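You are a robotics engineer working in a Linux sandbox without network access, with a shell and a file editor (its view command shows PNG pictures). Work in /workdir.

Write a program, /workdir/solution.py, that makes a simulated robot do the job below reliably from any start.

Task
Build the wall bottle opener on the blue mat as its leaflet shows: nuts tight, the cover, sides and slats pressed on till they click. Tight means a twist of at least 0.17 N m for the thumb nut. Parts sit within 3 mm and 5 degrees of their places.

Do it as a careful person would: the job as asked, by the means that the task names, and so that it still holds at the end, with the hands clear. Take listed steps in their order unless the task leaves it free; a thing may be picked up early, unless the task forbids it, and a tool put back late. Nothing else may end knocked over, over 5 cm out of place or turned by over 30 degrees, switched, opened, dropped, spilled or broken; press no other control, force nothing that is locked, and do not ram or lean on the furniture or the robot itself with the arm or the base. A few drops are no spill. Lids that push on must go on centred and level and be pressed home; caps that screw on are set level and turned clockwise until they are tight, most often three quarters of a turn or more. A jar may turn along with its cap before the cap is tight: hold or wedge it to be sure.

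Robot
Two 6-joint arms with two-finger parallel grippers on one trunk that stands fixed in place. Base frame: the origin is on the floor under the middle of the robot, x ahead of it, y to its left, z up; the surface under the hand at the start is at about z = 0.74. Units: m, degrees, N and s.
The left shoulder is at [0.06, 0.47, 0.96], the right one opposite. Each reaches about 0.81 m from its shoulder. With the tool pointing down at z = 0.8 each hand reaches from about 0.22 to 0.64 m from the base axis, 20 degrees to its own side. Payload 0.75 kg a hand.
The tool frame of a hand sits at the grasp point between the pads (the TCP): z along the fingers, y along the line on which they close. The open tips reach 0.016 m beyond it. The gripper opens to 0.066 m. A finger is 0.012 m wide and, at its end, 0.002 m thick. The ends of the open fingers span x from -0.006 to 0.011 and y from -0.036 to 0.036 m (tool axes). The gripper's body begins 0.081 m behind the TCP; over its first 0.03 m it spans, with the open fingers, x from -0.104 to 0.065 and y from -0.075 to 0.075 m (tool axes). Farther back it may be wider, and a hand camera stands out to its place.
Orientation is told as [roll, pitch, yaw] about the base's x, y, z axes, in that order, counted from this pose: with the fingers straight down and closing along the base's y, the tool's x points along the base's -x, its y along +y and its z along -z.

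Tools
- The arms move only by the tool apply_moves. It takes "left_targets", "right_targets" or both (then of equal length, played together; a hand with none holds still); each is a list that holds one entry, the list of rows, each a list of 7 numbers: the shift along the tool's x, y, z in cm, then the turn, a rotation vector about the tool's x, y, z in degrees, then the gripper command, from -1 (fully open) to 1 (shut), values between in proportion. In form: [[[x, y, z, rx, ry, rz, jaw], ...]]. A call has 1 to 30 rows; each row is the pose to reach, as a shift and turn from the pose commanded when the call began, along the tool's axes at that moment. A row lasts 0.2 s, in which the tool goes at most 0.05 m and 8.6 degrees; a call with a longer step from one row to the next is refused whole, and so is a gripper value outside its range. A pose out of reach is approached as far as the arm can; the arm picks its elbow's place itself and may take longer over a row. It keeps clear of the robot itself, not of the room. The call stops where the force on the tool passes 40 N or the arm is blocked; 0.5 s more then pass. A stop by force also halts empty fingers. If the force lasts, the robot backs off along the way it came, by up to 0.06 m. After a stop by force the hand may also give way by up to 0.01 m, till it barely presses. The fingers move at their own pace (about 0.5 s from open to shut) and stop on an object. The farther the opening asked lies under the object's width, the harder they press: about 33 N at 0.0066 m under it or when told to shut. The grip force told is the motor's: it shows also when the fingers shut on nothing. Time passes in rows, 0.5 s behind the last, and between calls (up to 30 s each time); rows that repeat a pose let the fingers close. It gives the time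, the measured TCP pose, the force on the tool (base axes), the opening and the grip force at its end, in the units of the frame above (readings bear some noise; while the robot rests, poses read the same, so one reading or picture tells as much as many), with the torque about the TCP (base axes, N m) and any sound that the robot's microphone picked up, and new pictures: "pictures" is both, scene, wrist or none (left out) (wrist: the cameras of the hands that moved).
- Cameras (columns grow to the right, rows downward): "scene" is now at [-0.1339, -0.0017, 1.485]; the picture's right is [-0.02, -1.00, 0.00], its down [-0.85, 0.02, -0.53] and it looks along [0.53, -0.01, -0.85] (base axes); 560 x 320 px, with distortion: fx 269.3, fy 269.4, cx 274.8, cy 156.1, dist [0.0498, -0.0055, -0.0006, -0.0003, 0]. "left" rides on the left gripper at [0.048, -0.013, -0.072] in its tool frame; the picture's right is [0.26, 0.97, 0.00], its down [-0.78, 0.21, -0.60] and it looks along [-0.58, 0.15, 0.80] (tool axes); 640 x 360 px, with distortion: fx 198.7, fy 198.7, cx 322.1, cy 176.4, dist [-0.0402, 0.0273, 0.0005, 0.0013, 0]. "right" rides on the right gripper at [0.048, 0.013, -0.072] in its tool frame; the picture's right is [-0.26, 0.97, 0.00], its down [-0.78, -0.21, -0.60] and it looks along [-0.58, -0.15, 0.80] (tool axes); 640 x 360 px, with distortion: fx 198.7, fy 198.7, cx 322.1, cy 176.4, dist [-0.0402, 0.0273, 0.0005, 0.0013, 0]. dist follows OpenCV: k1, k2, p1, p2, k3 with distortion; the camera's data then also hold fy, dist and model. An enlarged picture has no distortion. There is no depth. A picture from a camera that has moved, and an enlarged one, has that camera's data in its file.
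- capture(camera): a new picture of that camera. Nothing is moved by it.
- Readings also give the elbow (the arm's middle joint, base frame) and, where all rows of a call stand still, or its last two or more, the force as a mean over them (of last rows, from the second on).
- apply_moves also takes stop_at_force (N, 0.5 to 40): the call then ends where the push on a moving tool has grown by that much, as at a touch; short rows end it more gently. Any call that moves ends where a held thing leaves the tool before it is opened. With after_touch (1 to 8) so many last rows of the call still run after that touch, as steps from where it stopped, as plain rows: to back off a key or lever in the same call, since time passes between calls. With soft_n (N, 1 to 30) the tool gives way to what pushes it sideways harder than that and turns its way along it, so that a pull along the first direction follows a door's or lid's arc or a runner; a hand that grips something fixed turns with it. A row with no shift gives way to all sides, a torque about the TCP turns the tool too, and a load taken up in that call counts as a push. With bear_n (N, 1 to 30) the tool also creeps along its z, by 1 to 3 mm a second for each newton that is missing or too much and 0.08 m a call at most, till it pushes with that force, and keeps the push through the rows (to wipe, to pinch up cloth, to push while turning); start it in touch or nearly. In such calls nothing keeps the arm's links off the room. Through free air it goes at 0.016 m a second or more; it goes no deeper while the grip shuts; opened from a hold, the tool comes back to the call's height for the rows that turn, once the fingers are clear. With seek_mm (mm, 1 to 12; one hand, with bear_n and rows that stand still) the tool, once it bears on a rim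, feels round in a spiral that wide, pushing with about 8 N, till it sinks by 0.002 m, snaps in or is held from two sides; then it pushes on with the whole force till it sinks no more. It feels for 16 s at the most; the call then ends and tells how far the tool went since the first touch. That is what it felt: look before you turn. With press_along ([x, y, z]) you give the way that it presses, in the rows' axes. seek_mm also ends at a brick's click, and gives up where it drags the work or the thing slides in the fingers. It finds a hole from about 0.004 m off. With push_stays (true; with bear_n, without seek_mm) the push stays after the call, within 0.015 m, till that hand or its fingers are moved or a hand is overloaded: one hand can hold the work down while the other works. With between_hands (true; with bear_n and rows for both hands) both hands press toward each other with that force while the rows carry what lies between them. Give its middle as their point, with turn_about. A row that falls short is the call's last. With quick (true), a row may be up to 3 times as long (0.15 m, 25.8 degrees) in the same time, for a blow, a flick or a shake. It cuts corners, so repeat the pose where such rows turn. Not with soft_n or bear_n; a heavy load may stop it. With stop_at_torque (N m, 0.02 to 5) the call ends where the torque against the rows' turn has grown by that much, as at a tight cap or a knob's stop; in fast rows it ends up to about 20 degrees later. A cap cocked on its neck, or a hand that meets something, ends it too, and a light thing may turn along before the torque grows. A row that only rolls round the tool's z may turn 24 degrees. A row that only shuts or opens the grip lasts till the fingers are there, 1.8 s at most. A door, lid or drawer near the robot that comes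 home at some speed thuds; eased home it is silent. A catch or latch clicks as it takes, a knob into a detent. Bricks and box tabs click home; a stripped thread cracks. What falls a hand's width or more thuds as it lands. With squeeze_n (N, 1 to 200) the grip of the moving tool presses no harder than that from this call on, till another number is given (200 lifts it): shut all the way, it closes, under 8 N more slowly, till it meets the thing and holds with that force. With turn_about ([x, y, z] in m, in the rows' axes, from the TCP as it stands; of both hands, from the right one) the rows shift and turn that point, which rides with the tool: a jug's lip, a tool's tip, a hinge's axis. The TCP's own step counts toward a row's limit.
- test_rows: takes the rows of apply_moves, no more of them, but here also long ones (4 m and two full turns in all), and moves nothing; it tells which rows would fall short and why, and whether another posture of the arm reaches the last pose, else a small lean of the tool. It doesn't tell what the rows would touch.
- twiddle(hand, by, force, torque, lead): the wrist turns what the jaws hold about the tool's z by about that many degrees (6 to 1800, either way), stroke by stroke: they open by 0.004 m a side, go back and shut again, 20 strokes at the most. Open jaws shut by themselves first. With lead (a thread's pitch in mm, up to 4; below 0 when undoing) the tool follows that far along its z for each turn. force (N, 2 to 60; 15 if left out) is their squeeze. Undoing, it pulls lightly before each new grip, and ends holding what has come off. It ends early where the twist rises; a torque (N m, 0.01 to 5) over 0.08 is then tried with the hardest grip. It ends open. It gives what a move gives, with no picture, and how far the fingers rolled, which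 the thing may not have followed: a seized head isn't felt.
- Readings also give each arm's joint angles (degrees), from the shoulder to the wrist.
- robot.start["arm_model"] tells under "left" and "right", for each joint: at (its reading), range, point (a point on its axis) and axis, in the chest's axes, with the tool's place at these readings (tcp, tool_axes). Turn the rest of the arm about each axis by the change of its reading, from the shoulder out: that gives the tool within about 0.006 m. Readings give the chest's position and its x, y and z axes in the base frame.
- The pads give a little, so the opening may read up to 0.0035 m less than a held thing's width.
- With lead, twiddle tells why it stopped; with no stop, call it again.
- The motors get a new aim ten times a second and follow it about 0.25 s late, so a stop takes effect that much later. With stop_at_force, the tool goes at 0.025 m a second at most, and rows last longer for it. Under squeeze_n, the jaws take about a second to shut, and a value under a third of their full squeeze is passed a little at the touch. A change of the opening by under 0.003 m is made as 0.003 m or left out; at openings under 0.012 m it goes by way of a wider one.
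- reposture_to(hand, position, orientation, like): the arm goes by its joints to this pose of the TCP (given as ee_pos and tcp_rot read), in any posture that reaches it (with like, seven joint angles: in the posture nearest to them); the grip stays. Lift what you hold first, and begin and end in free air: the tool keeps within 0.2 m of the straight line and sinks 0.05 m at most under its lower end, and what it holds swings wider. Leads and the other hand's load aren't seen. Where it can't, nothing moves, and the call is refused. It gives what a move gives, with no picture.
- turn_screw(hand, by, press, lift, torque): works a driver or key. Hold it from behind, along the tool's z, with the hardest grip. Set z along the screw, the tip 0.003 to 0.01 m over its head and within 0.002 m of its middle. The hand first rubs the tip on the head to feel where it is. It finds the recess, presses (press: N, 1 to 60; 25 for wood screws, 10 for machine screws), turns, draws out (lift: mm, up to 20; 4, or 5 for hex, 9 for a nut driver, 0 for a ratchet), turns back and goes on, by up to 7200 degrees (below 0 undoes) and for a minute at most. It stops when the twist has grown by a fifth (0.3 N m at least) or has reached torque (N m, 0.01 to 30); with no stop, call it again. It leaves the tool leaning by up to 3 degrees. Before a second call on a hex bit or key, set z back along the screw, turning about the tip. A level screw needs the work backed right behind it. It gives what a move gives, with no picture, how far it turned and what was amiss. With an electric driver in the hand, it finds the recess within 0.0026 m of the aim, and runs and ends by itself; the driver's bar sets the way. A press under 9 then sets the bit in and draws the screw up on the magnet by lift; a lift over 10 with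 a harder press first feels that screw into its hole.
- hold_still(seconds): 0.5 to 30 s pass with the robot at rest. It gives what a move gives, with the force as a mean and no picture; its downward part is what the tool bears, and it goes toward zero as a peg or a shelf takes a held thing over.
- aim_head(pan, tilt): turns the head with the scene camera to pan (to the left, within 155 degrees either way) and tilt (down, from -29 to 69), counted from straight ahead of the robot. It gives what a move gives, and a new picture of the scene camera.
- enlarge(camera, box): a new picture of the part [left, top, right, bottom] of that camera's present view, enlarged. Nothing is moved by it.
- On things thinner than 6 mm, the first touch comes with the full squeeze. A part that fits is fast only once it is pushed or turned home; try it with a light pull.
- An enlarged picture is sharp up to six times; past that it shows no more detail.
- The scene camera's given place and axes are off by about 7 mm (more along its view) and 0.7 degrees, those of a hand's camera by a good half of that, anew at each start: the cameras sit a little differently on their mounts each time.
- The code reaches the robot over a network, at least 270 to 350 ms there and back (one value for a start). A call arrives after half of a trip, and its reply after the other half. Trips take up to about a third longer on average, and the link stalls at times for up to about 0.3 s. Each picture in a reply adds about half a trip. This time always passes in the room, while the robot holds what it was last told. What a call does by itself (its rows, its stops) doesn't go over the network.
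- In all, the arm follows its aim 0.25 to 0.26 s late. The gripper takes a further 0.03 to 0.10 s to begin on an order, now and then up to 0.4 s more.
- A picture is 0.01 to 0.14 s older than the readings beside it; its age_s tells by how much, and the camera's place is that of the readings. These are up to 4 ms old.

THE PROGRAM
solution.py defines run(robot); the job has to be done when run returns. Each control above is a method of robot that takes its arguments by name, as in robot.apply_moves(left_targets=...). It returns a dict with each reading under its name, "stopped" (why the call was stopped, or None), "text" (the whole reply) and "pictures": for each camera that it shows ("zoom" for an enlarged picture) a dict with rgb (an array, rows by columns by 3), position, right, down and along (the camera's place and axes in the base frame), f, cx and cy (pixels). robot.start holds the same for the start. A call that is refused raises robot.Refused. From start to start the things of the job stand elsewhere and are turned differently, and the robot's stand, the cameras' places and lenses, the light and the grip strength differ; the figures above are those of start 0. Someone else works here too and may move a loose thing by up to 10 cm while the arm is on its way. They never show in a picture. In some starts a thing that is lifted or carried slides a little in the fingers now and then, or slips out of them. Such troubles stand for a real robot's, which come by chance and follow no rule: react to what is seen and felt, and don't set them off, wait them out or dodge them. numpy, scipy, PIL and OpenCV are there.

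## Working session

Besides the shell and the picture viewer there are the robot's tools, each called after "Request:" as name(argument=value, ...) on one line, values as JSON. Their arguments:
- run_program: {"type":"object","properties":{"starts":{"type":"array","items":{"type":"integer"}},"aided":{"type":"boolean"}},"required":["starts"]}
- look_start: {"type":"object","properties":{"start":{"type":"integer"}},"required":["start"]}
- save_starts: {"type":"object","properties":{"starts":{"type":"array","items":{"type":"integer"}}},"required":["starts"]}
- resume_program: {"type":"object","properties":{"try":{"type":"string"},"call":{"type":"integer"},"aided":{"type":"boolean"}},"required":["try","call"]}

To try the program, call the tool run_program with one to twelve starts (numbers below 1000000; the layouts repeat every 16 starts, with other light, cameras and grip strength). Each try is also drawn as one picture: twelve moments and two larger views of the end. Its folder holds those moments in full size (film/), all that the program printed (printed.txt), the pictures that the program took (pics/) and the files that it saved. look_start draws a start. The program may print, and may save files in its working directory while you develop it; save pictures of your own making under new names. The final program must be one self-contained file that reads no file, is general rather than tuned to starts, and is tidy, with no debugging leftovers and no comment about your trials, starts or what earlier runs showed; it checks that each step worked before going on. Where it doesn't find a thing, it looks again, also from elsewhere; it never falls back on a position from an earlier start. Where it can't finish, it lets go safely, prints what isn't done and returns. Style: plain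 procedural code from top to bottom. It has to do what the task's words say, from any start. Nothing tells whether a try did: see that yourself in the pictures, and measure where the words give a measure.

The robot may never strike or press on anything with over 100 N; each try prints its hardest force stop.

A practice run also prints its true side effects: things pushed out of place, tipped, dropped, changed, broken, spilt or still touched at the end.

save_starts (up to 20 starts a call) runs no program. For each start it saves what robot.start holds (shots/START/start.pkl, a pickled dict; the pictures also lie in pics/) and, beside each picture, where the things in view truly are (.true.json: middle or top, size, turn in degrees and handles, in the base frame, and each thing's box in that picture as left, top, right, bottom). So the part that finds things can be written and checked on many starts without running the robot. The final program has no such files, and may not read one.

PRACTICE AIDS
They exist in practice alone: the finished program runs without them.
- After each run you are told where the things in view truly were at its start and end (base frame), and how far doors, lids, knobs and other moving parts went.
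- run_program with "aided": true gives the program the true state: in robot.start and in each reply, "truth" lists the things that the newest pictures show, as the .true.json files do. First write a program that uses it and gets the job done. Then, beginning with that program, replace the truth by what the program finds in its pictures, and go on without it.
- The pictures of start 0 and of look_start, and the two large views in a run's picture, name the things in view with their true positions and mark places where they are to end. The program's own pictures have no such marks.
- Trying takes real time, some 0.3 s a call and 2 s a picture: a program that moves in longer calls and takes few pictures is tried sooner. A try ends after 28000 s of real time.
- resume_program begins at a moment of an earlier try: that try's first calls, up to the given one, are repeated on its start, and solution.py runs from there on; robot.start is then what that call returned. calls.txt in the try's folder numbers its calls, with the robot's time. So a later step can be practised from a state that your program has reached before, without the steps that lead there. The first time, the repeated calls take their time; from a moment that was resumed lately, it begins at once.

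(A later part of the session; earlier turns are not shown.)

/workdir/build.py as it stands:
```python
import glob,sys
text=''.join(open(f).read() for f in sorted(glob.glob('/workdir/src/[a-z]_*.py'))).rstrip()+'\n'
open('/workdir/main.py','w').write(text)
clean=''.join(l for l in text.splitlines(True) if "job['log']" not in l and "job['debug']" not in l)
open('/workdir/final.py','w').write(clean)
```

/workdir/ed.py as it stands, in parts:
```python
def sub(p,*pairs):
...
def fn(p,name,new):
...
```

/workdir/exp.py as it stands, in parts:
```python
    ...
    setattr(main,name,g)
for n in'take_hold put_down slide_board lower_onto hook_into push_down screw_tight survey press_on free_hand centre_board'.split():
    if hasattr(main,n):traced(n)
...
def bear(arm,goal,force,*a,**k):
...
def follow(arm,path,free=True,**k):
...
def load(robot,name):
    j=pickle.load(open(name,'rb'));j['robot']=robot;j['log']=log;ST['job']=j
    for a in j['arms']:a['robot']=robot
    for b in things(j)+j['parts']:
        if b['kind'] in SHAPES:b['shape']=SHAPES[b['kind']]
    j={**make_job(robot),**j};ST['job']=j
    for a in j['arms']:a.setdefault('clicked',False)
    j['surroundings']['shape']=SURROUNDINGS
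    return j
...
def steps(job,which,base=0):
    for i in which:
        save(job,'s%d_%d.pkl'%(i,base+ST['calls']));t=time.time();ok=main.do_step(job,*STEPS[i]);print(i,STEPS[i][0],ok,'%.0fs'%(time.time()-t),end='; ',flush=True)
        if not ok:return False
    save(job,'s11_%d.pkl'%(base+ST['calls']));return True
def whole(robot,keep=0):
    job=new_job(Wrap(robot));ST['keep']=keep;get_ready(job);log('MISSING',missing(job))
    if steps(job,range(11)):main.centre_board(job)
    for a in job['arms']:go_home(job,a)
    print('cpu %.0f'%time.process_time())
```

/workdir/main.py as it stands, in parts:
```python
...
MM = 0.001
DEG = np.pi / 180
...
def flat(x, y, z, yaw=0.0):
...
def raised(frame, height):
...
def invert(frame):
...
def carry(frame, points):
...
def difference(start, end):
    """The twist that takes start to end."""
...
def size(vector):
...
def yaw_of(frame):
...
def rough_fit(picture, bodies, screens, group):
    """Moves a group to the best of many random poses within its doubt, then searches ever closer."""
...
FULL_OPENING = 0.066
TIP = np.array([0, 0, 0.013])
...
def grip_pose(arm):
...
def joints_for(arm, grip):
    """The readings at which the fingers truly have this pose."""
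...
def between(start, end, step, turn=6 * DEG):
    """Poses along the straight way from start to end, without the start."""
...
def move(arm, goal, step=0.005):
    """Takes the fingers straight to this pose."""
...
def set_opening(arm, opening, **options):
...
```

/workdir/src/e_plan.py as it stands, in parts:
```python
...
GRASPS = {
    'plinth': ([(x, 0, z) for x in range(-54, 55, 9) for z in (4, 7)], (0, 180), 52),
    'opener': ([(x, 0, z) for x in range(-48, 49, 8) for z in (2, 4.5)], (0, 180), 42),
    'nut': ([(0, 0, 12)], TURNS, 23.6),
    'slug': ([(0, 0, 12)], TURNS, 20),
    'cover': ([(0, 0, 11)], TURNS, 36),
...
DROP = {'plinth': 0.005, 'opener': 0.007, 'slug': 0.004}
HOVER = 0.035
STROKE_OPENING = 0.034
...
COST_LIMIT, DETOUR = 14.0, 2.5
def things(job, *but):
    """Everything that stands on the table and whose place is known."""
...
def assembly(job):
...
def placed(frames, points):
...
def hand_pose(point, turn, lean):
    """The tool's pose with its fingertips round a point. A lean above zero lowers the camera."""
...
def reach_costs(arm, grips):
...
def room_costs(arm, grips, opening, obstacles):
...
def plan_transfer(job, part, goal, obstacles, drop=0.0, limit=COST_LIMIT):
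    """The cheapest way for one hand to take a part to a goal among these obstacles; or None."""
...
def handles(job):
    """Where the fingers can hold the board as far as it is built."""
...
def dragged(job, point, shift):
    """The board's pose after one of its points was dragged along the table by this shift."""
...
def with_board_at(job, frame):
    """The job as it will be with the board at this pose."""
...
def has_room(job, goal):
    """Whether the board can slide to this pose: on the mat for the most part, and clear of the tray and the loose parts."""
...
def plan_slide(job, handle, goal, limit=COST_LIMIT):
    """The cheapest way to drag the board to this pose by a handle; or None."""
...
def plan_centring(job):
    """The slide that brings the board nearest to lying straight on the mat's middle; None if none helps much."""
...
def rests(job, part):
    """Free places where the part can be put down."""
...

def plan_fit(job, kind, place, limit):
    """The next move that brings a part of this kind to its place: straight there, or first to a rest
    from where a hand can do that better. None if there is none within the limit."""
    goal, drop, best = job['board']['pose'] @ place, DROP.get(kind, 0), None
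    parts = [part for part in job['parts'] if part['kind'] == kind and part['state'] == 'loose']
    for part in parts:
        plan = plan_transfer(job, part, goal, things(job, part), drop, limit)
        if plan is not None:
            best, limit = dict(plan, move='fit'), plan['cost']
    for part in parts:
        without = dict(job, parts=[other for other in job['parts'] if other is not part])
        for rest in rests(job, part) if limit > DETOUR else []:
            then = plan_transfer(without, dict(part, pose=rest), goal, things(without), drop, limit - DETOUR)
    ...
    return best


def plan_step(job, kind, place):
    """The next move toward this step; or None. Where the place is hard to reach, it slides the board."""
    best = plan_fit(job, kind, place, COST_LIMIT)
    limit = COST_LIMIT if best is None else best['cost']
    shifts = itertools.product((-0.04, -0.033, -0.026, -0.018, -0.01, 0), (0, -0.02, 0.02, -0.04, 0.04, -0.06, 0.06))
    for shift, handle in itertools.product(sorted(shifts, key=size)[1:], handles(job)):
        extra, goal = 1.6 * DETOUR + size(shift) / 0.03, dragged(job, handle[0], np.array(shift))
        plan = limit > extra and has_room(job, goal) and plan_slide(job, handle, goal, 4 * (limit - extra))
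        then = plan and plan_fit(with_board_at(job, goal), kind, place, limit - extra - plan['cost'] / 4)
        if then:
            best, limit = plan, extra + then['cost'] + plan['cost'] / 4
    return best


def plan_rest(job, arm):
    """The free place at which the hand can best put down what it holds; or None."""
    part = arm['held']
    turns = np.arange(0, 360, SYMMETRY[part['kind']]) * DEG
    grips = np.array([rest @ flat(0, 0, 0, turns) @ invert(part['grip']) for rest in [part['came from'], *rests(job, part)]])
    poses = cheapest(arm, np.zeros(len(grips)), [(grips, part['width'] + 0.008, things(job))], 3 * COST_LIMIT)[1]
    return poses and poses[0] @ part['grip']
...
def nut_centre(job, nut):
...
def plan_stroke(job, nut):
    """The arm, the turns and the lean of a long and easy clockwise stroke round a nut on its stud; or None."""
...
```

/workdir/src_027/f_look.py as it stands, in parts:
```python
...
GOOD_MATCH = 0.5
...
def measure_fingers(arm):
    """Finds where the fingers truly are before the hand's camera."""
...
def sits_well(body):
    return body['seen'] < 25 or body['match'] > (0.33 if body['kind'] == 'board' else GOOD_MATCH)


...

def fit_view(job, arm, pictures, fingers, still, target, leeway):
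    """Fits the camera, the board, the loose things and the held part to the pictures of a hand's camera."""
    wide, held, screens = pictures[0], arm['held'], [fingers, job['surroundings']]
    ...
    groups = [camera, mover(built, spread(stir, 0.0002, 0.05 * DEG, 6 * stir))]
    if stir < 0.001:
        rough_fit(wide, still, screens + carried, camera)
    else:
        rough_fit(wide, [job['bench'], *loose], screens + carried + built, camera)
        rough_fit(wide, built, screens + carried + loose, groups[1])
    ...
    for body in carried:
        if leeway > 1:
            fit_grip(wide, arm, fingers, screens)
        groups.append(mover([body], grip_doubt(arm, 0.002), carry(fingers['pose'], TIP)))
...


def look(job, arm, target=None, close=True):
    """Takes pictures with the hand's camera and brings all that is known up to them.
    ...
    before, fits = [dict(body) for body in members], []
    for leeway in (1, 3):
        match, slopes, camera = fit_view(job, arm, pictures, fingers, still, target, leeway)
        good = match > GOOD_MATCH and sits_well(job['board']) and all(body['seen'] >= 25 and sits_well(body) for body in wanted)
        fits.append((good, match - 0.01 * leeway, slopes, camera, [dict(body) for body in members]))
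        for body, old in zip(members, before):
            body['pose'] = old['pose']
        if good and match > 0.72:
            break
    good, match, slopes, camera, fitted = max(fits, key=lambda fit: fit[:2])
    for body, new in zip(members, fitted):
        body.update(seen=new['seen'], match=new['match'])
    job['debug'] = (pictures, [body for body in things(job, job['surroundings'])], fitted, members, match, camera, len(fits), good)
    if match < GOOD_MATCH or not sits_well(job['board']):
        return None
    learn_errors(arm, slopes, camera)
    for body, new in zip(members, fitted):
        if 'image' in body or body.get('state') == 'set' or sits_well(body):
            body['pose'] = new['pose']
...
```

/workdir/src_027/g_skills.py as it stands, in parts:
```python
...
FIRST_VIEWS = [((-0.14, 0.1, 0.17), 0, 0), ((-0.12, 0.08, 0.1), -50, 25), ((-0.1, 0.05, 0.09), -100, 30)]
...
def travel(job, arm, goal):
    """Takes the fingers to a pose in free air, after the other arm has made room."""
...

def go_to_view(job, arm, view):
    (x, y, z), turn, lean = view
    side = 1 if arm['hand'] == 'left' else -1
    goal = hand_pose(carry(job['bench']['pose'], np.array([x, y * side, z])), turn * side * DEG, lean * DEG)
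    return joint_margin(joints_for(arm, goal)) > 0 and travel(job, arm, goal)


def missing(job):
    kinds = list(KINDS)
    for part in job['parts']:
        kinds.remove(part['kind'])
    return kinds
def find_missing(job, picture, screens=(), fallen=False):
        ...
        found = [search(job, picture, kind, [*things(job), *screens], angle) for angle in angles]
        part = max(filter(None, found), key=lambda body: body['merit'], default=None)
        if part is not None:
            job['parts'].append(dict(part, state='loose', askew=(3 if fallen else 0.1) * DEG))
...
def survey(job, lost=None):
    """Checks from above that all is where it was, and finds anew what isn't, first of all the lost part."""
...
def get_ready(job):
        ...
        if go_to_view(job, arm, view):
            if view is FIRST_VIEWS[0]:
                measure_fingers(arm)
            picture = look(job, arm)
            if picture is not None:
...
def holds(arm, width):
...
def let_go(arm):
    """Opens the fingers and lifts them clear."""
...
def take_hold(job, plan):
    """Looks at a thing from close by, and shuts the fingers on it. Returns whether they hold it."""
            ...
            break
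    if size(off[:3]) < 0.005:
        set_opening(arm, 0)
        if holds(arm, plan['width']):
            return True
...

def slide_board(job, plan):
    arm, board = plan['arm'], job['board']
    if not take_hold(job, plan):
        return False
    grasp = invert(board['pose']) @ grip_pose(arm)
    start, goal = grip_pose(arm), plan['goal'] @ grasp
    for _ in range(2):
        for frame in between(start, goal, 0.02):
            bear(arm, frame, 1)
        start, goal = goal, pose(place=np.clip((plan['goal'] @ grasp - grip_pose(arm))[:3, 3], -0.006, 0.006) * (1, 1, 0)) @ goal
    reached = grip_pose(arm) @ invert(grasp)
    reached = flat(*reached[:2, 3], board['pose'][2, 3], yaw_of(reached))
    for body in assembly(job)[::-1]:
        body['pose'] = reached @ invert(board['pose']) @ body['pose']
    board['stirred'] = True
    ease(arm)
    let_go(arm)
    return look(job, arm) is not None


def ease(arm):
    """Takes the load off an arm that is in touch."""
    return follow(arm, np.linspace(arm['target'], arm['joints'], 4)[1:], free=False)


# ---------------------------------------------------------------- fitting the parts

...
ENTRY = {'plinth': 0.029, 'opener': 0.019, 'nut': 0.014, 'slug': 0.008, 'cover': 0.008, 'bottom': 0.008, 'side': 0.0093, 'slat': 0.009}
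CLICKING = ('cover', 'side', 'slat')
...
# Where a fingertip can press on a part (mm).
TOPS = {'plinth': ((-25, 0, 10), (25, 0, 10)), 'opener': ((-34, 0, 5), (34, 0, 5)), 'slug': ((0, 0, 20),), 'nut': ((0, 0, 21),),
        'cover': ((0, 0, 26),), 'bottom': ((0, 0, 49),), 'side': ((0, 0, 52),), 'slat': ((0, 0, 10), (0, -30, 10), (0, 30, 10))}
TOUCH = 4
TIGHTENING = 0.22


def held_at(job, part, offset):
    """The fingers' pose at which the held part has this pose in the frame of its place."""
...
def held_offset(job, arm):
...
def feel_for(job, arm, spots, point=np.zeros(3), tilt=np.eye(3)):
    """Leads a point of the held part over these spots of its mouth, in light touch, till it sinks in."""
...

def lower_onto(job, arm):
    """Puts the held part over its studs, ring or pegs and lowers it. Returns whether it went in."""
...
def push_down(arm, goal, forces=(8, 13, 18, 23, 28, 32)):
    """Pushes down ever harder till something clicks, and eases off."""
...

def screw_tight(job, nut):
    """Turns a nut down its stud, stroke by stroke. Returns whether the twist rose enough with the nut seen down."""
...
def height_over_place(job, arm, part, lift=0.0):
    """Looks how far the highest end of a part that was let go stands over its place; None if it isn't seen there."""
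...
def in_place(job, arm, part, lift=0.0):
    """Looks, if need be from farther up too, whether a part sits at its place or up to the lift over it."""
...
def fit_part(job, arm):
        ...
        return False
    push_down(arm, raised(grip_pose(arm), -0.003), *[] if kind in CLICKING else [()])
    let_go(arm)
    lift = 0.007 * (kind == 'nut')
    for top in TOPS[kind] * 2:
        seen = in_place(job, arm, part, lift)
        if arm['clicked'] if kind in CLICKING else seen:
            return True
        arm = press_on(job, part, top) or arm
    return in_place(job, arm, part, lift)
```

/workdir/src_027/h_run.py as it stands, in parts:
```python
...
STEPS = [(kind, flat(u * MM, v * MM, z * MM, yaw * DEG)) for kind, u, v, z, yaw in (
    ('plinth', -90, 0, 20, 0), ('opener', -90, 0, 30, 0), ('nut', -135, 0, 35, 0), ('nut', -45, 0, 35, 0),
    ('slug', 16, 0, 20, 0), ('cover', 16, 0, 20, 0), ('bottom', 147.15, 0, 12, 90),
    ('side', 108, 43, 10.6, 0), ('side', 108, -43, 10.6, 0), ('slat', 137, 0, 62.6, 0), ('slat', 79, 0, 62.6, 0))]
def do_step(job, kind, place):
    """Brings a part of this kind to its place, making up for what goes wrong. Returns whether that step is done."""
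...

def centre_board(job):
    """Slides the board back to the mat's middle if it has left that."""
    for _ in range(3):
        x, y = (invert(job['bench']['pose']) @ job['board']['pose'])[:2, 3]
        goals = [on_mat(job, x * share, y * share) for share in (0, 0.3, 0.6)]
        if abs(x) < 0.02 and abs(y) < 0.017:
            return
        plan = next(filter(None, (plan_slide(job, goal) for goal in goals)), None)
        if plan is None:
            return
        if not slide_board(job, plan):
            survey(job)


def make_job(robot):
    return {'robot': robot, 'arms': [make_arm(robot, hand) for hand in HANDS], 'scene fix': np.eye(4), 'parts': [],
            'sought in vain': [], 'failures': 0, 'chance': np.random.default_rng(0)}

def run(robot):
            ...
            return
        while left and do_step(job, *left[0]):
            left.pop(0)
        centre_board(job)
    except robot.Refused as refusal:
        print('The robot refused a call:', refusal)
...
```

```bash
cd /workdir; cat > /tmp/e3.py <<'E'
from ed import *
fn('e_plan.py','plan_fit','''
def plan_fit(job, part, place, limit):
    """The next move that brings a part to its place: straight there, or first to a rest from where a
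    hand can do that better. None if there is none within the limit."""
    goal, drop = job['board']['pose'] @ place, DROP.get(part['kind'], 0)
    without = dict(job, parts=[other for other in job['parts'] if other is not part])
    best = plan_transfer(job, part, goal, things(without), drop, limit)
    if best is not None:
        best, limit = dict(best, move='fit'), best['cost']
    for rest in rests(job, part) if limit > DETOUR else []:
        then = plan_transfer(without, dict(part, pose=rest), goal, things(without), drop, limit - DETOUR)
        plan = then and plan_transfer(job, part, rest, things(without), 0, 2 * (limit - DETOUR - then['cost']))
        if plan is not None:
            limit = DETOUR + then['cost'] + plan['cost'] / 2
            best = dict(plan, move='rest', cost=limit)
    return best
''')
fn('e_plan.py','plan_step','''
def plan_step(job, kind, place):
    """The next move toward this step; or None. Where the place is hard to reach, it slides the board.

    Of two nuts the harder one is fetched first, while there is more room round it.
    """
    parts = [part for part in job['parts'] if part['kind'] == kind and part['state'] == 'loose']
    plans = sorted(filter(None, (plan_fit(job, part, place, COST_LIMIT) for part in parts)), key=lambda plan: plan['cost'])
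    if kind == 'nut' and plans and not job['failures']:
        return next((plan for plan in plans if plan['part'].get('came from') is not None), plans[-1])
    best, limit = (plans[0], plans[0]['cost']) if plans else (None, COST_LIMIT)
    shifts = itertools.product((-0.04, -0.033, -0.026, -0.018, -0.01, 0), (0, -0.02, 0.02, -0.04, 0.04, -0.06, 0.06))
    for shift, handle, part in itertools.product(sorted(shifts, key=size)[1:], handles(job), parts):
        extra, goal = 1.6 * DETOUR + size(shift) / 0.03, dragged(job, handle[0], np.array(shift))
        plan = limit > extra and has_room(job, goal) and plan_slide(job, handle, goal, 4 * (limit - extra))
        then = plan and plan_fit(with_board_at(job, goal), part, place, limit - extra - plan['cost'] / 4)
        if then:
            best, limit = plan, extra + then['cost'] + plan['cost'] / 4
    return best
''')

# ---- looking
sub('f_look.py',("def fit_view(job, arm, pictures, fingers, still, target, leeway):\n    \"\"\"Fits the camera, the board, the loose things and the held part to the pictures of a hand's camera.\"\"\"",
"def fit_view(job, arm, pictures, fingers, still, target, leeway, first):\n    \"\"\"Fits the camera, the board, the loose things and the held part to the pictures of a hand's camera.\n\n    A rough search comes first: for the camera by all that stands still, for the board apart from that, or for neither.\n    \"\"\""),
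("""    if stir < 0.001:
        rough_fit(wide, still, screens + carried, camera)
    else:
""","""    if first == 'together':
        rough_fit(wide, still, screens + carried, camera)
    if first == 'apart':
"""),
("""        if leeway > 1:
            fit_grip""","""        if leeway > 1 and first == 'together':
            fit_grip"""),
("""    for leeway in (1, 3):
        match, slopes, camera = fit_view(job, arm, pictures, fingers, still, target, leeway)
        good = match > GOOD_MATCH and sits_well(job['board']) and all(body['seen'] >= 25 and sits_well(body) for body in wanted)
        fits.append((good, match - 0.01 * leeway, slopes, camera, [dict(body) for body in members]))
        for body, old in zip(members, before):
            body['pose'] = old['pose']
        if good and match > 0.72:
            break
    good, match, slopes, camera, fitted = max(fits, key=lambda fit: fit[:2])
""","""    for leeway, first in ((1, 'together'), (1, 'neither'), (1, 'apart'), (3, 'together'), (3, 'apart')):
        match, slopes, camera = fit_view(job, arm, pictures, fingers, still, target, leeway, first)
        sound = match > GOOD_MATCH and (sits_well(job['board']) or match > 0.65 and job['board']['match'] > 0.3)
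        good = sound and all(body['seen'] >= 25 and sits_well(body) for body in wanted)
        fits.append((good, sound, match - 0.01 * leeway, slopes, camera, [dict(body) for body in members]))
        for body, old in zip(members, before):
            body['pose'] = old['pose']
        if good and match > 0.72 and sits_well(job['board']):
            break
    good, sound, match, slopes, camera, fitted = max(fits, key=lambda fit: fit[:3])
"""),
("""    if match < GOOD_MATCH or not sits_well(job['board']):
        return None
""","""    if not sound:
        return None
"""),
("""body.get('state') == 'set' or sits_well(body):""","""body.get('state') != 'loose' and body is not held or sits_well(body):"""),
("""body['match'] > (0.33 if body['kind'] == 'board' else GOOD_MATCH)""","""body['match'] > GOOD_MATCH"""))

# ---- skills
fn('g_skills.py','go_to_view','''
def go_to_view(job, arm, view):
    """Takes the hand to a view, or as near to it as the arm reaches with ease."""
    (x, y, z), turn, lean = view
    side = 1 if arm['hand'] == 'left' else -1
    for back, aside in ((0, 0), (0.02, 0.04), (0.04, 0.08), (0.06, 0.12), (0.08, 0.16)):
        goal = hand_pose(carry(job['bench']['pose'], np.array([x - back, (y + aside) * side, z])), turn * side * DEG, lean * DEG)
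        if reach_costs(arm, goal) + room_costs(arm, goal[None], FULL_OPENING, things(job))[0] < 3:
            return travel(job, arm, goal)
    return False
''')
sub('g_skills.py',("""            if view is FIRST_VIEWS[0]:
                measure_fingers(arm)
""","""            if np.array_equal(arm['fingers'], np.eye(4)):
                measure_fingers(arm)
"""),
("""        part = max(filter(None, found), key=lambda body: body['merit'], default=None)
""","""        part = max(filter(None, found), key=lambda body: body['merit'] + 0.08 * (body['pose'][2, 2] > 0.9), default=None)
"""),
("""    if size(off[:3]) < 0.005:
        set_opening(arm, 0)
""","""    if size(off[:3]) < 0.005:
        set_opening(arm, 0)
"""),
("""TIGHTENING = 0.22
""","""# The height over its place at which a nut meets the thread, and the twist at which a stroke ends.
THREAD, TIGHTENING = 0.006, 0.22
"""))
fn('g_skills.py','slide_board','''
def slide_board(job, plan):
    """Drags the board by a handle, with a pull that grows while it lags. Returns whether it is then seen near its goal."""
    arm, board = plan['arm'], job['board']
    if not take_hold(job, plan):
        return False
    grasp = invert(board['pose']) @ grip_pose(arm)
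    way = np.array(between(board['pose'], plan['goal'], 0.001, 0.2 * DEG)) @ grasp
    tips, pull, reached = placed(way, TIP[None])[:, 0, :2], np.zeros(2), 0
    for _ in range(14 + len(way) // 4):
        ahead = min(reached + 7, len(way) - 1)
        stopped = bear(arm, way[ahead], 3, 3, pull)['stopped']
        tip = carry(grip_pose(arm), TIP)[:2]
        pull, reached = pull + 280 * (tips[ahead] - tip), np.linalg.norm(tips - tip, axis=1).argmin()
        job['log']('pull', pull, reached, len(way), (tips[ahead] - tip) * 1e3)
        if stopped or size(tips[-1] - tip) < 0.0015 or size(pull) > 24 or not holds(arm, plan['width']):
            break
    ease(arm)
    frame = grip_pose(arm) @ invert(grasp)
    frame = flat(*frame[:2, 3], board['pose'][2, 3], yaw_of(frame))
    for body in assembly(job)[::-1]:
        body['pose'] = frame @ invert(board['pose']) @ body['pose']
    board['stirred'] = True
    let_go(arm)
    return look(job, arm, board, False) is not None and size(difference(board['pose'], plan['goal'])[:2]) < 0.012
''')
fn('g_skills.py','lower_onto','''
def catch_thread(job, arm):
    """Turns the held nut back and then clockwise under a light push, as far as the arm has room, so that its thread takes."""
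    turns = np.arange(-10, 11) * 6 * DEG
    grips = held_at(job, arm['held'], flat(0, 0, THREAD + 0.001, turns))
    barred = turns[reach_costs(arm, grips) + room_costs(arm, grips, STROKE_OPENING, things(job)) > 7]
    last, first = max(barred[barred < 0], default=-np.inf), min(barred[barred > 0], default=np.inf)
    arc = grips[(turns > last) & (turns < min(first, max(last, turns[0]) + 64 * DEG))]
    for grip in [*arc[-1:], *arc[::-2], arc[0]]:
        bear(arm, grip, TOUCH, 4)


def lower_onto(job, arm):
    """Puts the held part over its studs, ring or pegs and lowers it. Returns whether it went in."""
    part = arm['held']
    turns = np.arange(12) * 1.15
    spots = np.vstack([(0, 0), np.linspace(0.0012, 0.003, 12)[:, None] * np.column_stack([np.cos(turns), np.sin(turns)])])
    if not feel_for(job, arm, spots):
        return False
    drop, height = DROP.get(part['kind'], 0), held_offset(job, arm)[2, 3]
    if part['kind'] == 'nut':
        bear(arm, held_at(job, part, flat(0, 0, THREAD + 0.001)), TOUCH)
    else:
        for level in np.append(np.arange(height, drop + 0.005, -0.006), min(height, drop + 0.003)):
            bear(arm, held_at(job, part, flat(0, 0, level)), 2.5)
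    sunk = ENTRY['nut'] - 0.003 if part['kind'] == 'nut' else min(drop + 0.005, ENTRY[part['kind']] - 0.0015)
    return look(job, arm) is not None and held_offset(job, arm)[2, 3] < sunk
''')
fn('g_skills.py','screw_tight','''
def screw_stroke(job, arm, nut, turns, lean):
    """Turns the nut by one stroke and goes back open. Returns whether it was held, and whether the twist ended the stroke."""
    grips = hand_pose(nut_centre(job, nut), turns, lean)
    move(arm, grips[0])
    set_opening(arm, 0)
    held, path = holds(arm, GRASPS['nut'][2] * MM), joints_for(arm, grips)
    arm['target'] = arm['joints']
    stopped = held and 'torque' in str(follow(arm, path[1:], free=False, stop_at_torque=TIGHTENING)['stopped'])
    set_opening(arm, STROKE_OPENING)
    back = path[np.abs(path - arm['joints']).sum(1).argmin()::-2]
    follow(arm, np.vstack([back[1:], path[0]]), quick=True)
    return held, stopped


def screw_tight(job, nut):
    """Turns a nut down its stud, till the twist has ended two strokes or the fingers have slid round it for
    most of a turn. Returns whether it got so far and the nut is seen down."""
    stroke = plan_stroke(job, nut)
    if stroke is None:
        return False
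    arm, turns, lean = stroke
    arm['opening'] = STROKE_OPENING
    if not travel(job, arm, raised(hand_pose(nut_centre(job, nut), turns[0], lean), HOVER)):
        return False
    height, stops, misses, turned_down = height_over_place(job, arm, nut, THREAD), 0, 0, 0
    for count in range(1, int(4500 * DEG / np.ptp(turns))):
        held, stopped = screw_stroke(job, arm, nut, turns, lean)
        if stopped or not held or count % 3 == 0:
            height = height_over_place(job, arm, nut, THREAD)
        down = height is not None and height < 0.0015
        stops, misses = stops + (stopped and down), misses + (not held or stopped and not down)
        turned_down += np.ptp(turns) * (held and down)
        tight = stops == 2 or turned_down > 1000 * DEG
        job['log']('stroke', count, held, stopped, height)
        if tight or misses == 4:
            break
    move(arm, raised(grip_pose(arm), HOVER))
    return tight and in_place(job, arm, nut)
''')
sub('g_skills.py',("""till the twist has ended two strokes or the fingers have slid round it for
    most of a turn. Returns""","""till the twist has ended two strokes or the fingers have long been sliding
    round it. Returns"""))
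sub('g_skills.py',("""    push_down(arm, raised(grip_pose(arm), -0.003), *[] if kind in CLICKING else [()])
    let_go(arm)
    lift = 0.007 * (kind == 'nut')
    for top in TOPS[kind] * 2:
        seen = in_place(job, arm, part, lift)
""","""    if kind == 'nut':
        catch_thread(job, arm)
    push_down(arm, raised(grip_pose(arm), -0.003), *[] if kind in CLICKING else [()])
    let_go(arm)
    if kind == 'nut':
        return in_place(job, arm, part, THREAD + 0.002)
    for top in TOPS[kind] * 2:
        seen = in_place(job, arm, part)
"""),("""    return in_place(job, arm, part, lift)
""","""    return in_place(job, arm, part)
"""),(""" 'nut': ((0, 0, 21),),""",""))
fn('h_run.py','centre_board','''
def centre_board(job):
    """Slides the board back to the mat's middle as far as it has left that."""
    for _ in range(4):
        plan = plan_centring(job)
        if plan is None:
            return
        if not slide_board(job, plan):
            survey(job)


def steps_for(job):
    """The leaflet's steps, with the side that is farther from the robot before the other."""
    steps = list(STEPS)
    steps[7:9] = sorted(steps[7:9], key=lambda step: -(job['board']['pose'] @ step[1])[0, 3])
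    return steps
''')
sub('h_run.py',("""        while left and do_step(job, *left[0]):
            left.pop(0)
        centre_board(job)
""","""        left = steps_for(job)
        while left and do_step(job, *left[0]):
            left.pop(0)
            if len(left) in (3, 0):
                centre_board(job)
"""))
E
PYTHONPATH=.:$PYTHONPATH python3 /tmp/e3.py; python3 build.py; python3 - <<'E'
import sys;sys.path.insert(0,'/workdir')
from ed import *
sub('/workdir/exp.py',("ok=main.do_step(job,*STEPS[i]);","ok=main.do_step(job,*steps_for(job)[i]);ok and i in(7,10) and main.centre_board(job);"),
("    if steps(job,range(11)):main.centre_board(job)\n","    steps(job,range(11))\n"),
("a.setdefault('clicked',False)","a.setdefault('adrift',False);a['angles']=robot.start[a['hand']+'_joint angles']"),
("lower_onto hook_into","catch_thread lower_onto hook_into"))
E
export OMP_NUM_THREADS=1 OPENBLAS_NUM_THREADS=1; (timeout 400 python3 t_pl2.py 0 1 2 3 5 7 10 > /tmp/a.txt 2>&1 &) ; timeout 400 python3 t_pl2.py 4 6 8 9 11 13 15; sleep 5; cat /tmp/a.txt
```

```text
4 [lS1>-28,-3,2]l2 l3 Rl2~4 l1~2 r2 r1 r0 r5 r0 r0 r1 16s
6 l1 l1 l2~5 l1~4 l3 r2 r0 r3 r0 r1 r1 3s
8 l1 l1 l2~5 l0~5 Rl1 Rl1 l3 l5 l1 l2 l1 8s
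9 l1 l2 l4~5 l1~4 Rl3 Rl2 r3 [rB2>-18,-61,-6]r3 [rB2>1,-0,-0]r3 r2 Rl5 22s
11 l1 l1 l3~5 l1~5 Rl1 Rl1 l3 l5 l1 l2 l1 13s
13 l1 l1 l3~5 l1~4 r3 r2 r0 r3 r0 r0 r1 5s
15 l2 l2 l2~5 l2~3 r3 r1 r0 r1 r0 r0 r0 3s
0 l1 l1 l2~5 l2~4 l2 r2 r0 r3 r0 r1 r1 3s
1 l1 l1 l2~5 l1~5 l2 Rl1 l3 l5 l1 l3 l1 6s
2 l3 l4 l2~3 l2~3 r5 r4 r1 [rB1>-18,-41,-6]r2 [rB1>1,-0,-0]r1 r1 r2 12s
3 l1 l1 l2~5 l2~4 r3 r2 r0 r3 r0 r1 r1 3s
5 l1 l1 l2~5 l1~4 l1 Rl1 l8 [lP2>-19,60,4]l4 [lP2>0,0,0]l1 l6 l2 15s
7 l1 l1 l1~5 l1~4 Rl3 Rl2 r3 [rB2>-18,-61,-6]r3 [rB2>1,-0,-0]r3 r2 l4 16s
```

```bash
cd /workdir; cat /tmp/a.txt | tail -1; free -m; sed -i "s/    print('cpu %.0f'%time.process_time())/    import resource;print('cpu %.0f rss %d'%(time.process_time(),resource.getrusage(0).ru_maxrss>>10))/" exp.py; cat > solution.py <<'E'
import sys; sys.path.insert(0,'/workdir')
from exp import *
def run(robot):
    whole(robot,1)
E
python3 -m pyflakes final.py 2>&1 | head; du -sh runs; df -h /workdir | tail -1
```

```text
10 r8 Rr9 RRr1~4 r1~3 r4 Rl1 l0 l2 [rP6>-5,-0,3][lB0>1,0,1]l0 l1 Rl2 25s
               total        used        free      shared  buff/cache   available
Mem:            3984         353        3591          13         266        3631
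Swap:              0           0           0
python3.13: No module named pyflakes
1.3G	runs
/dev/vda        252G  2.8G   79G   4% /
```

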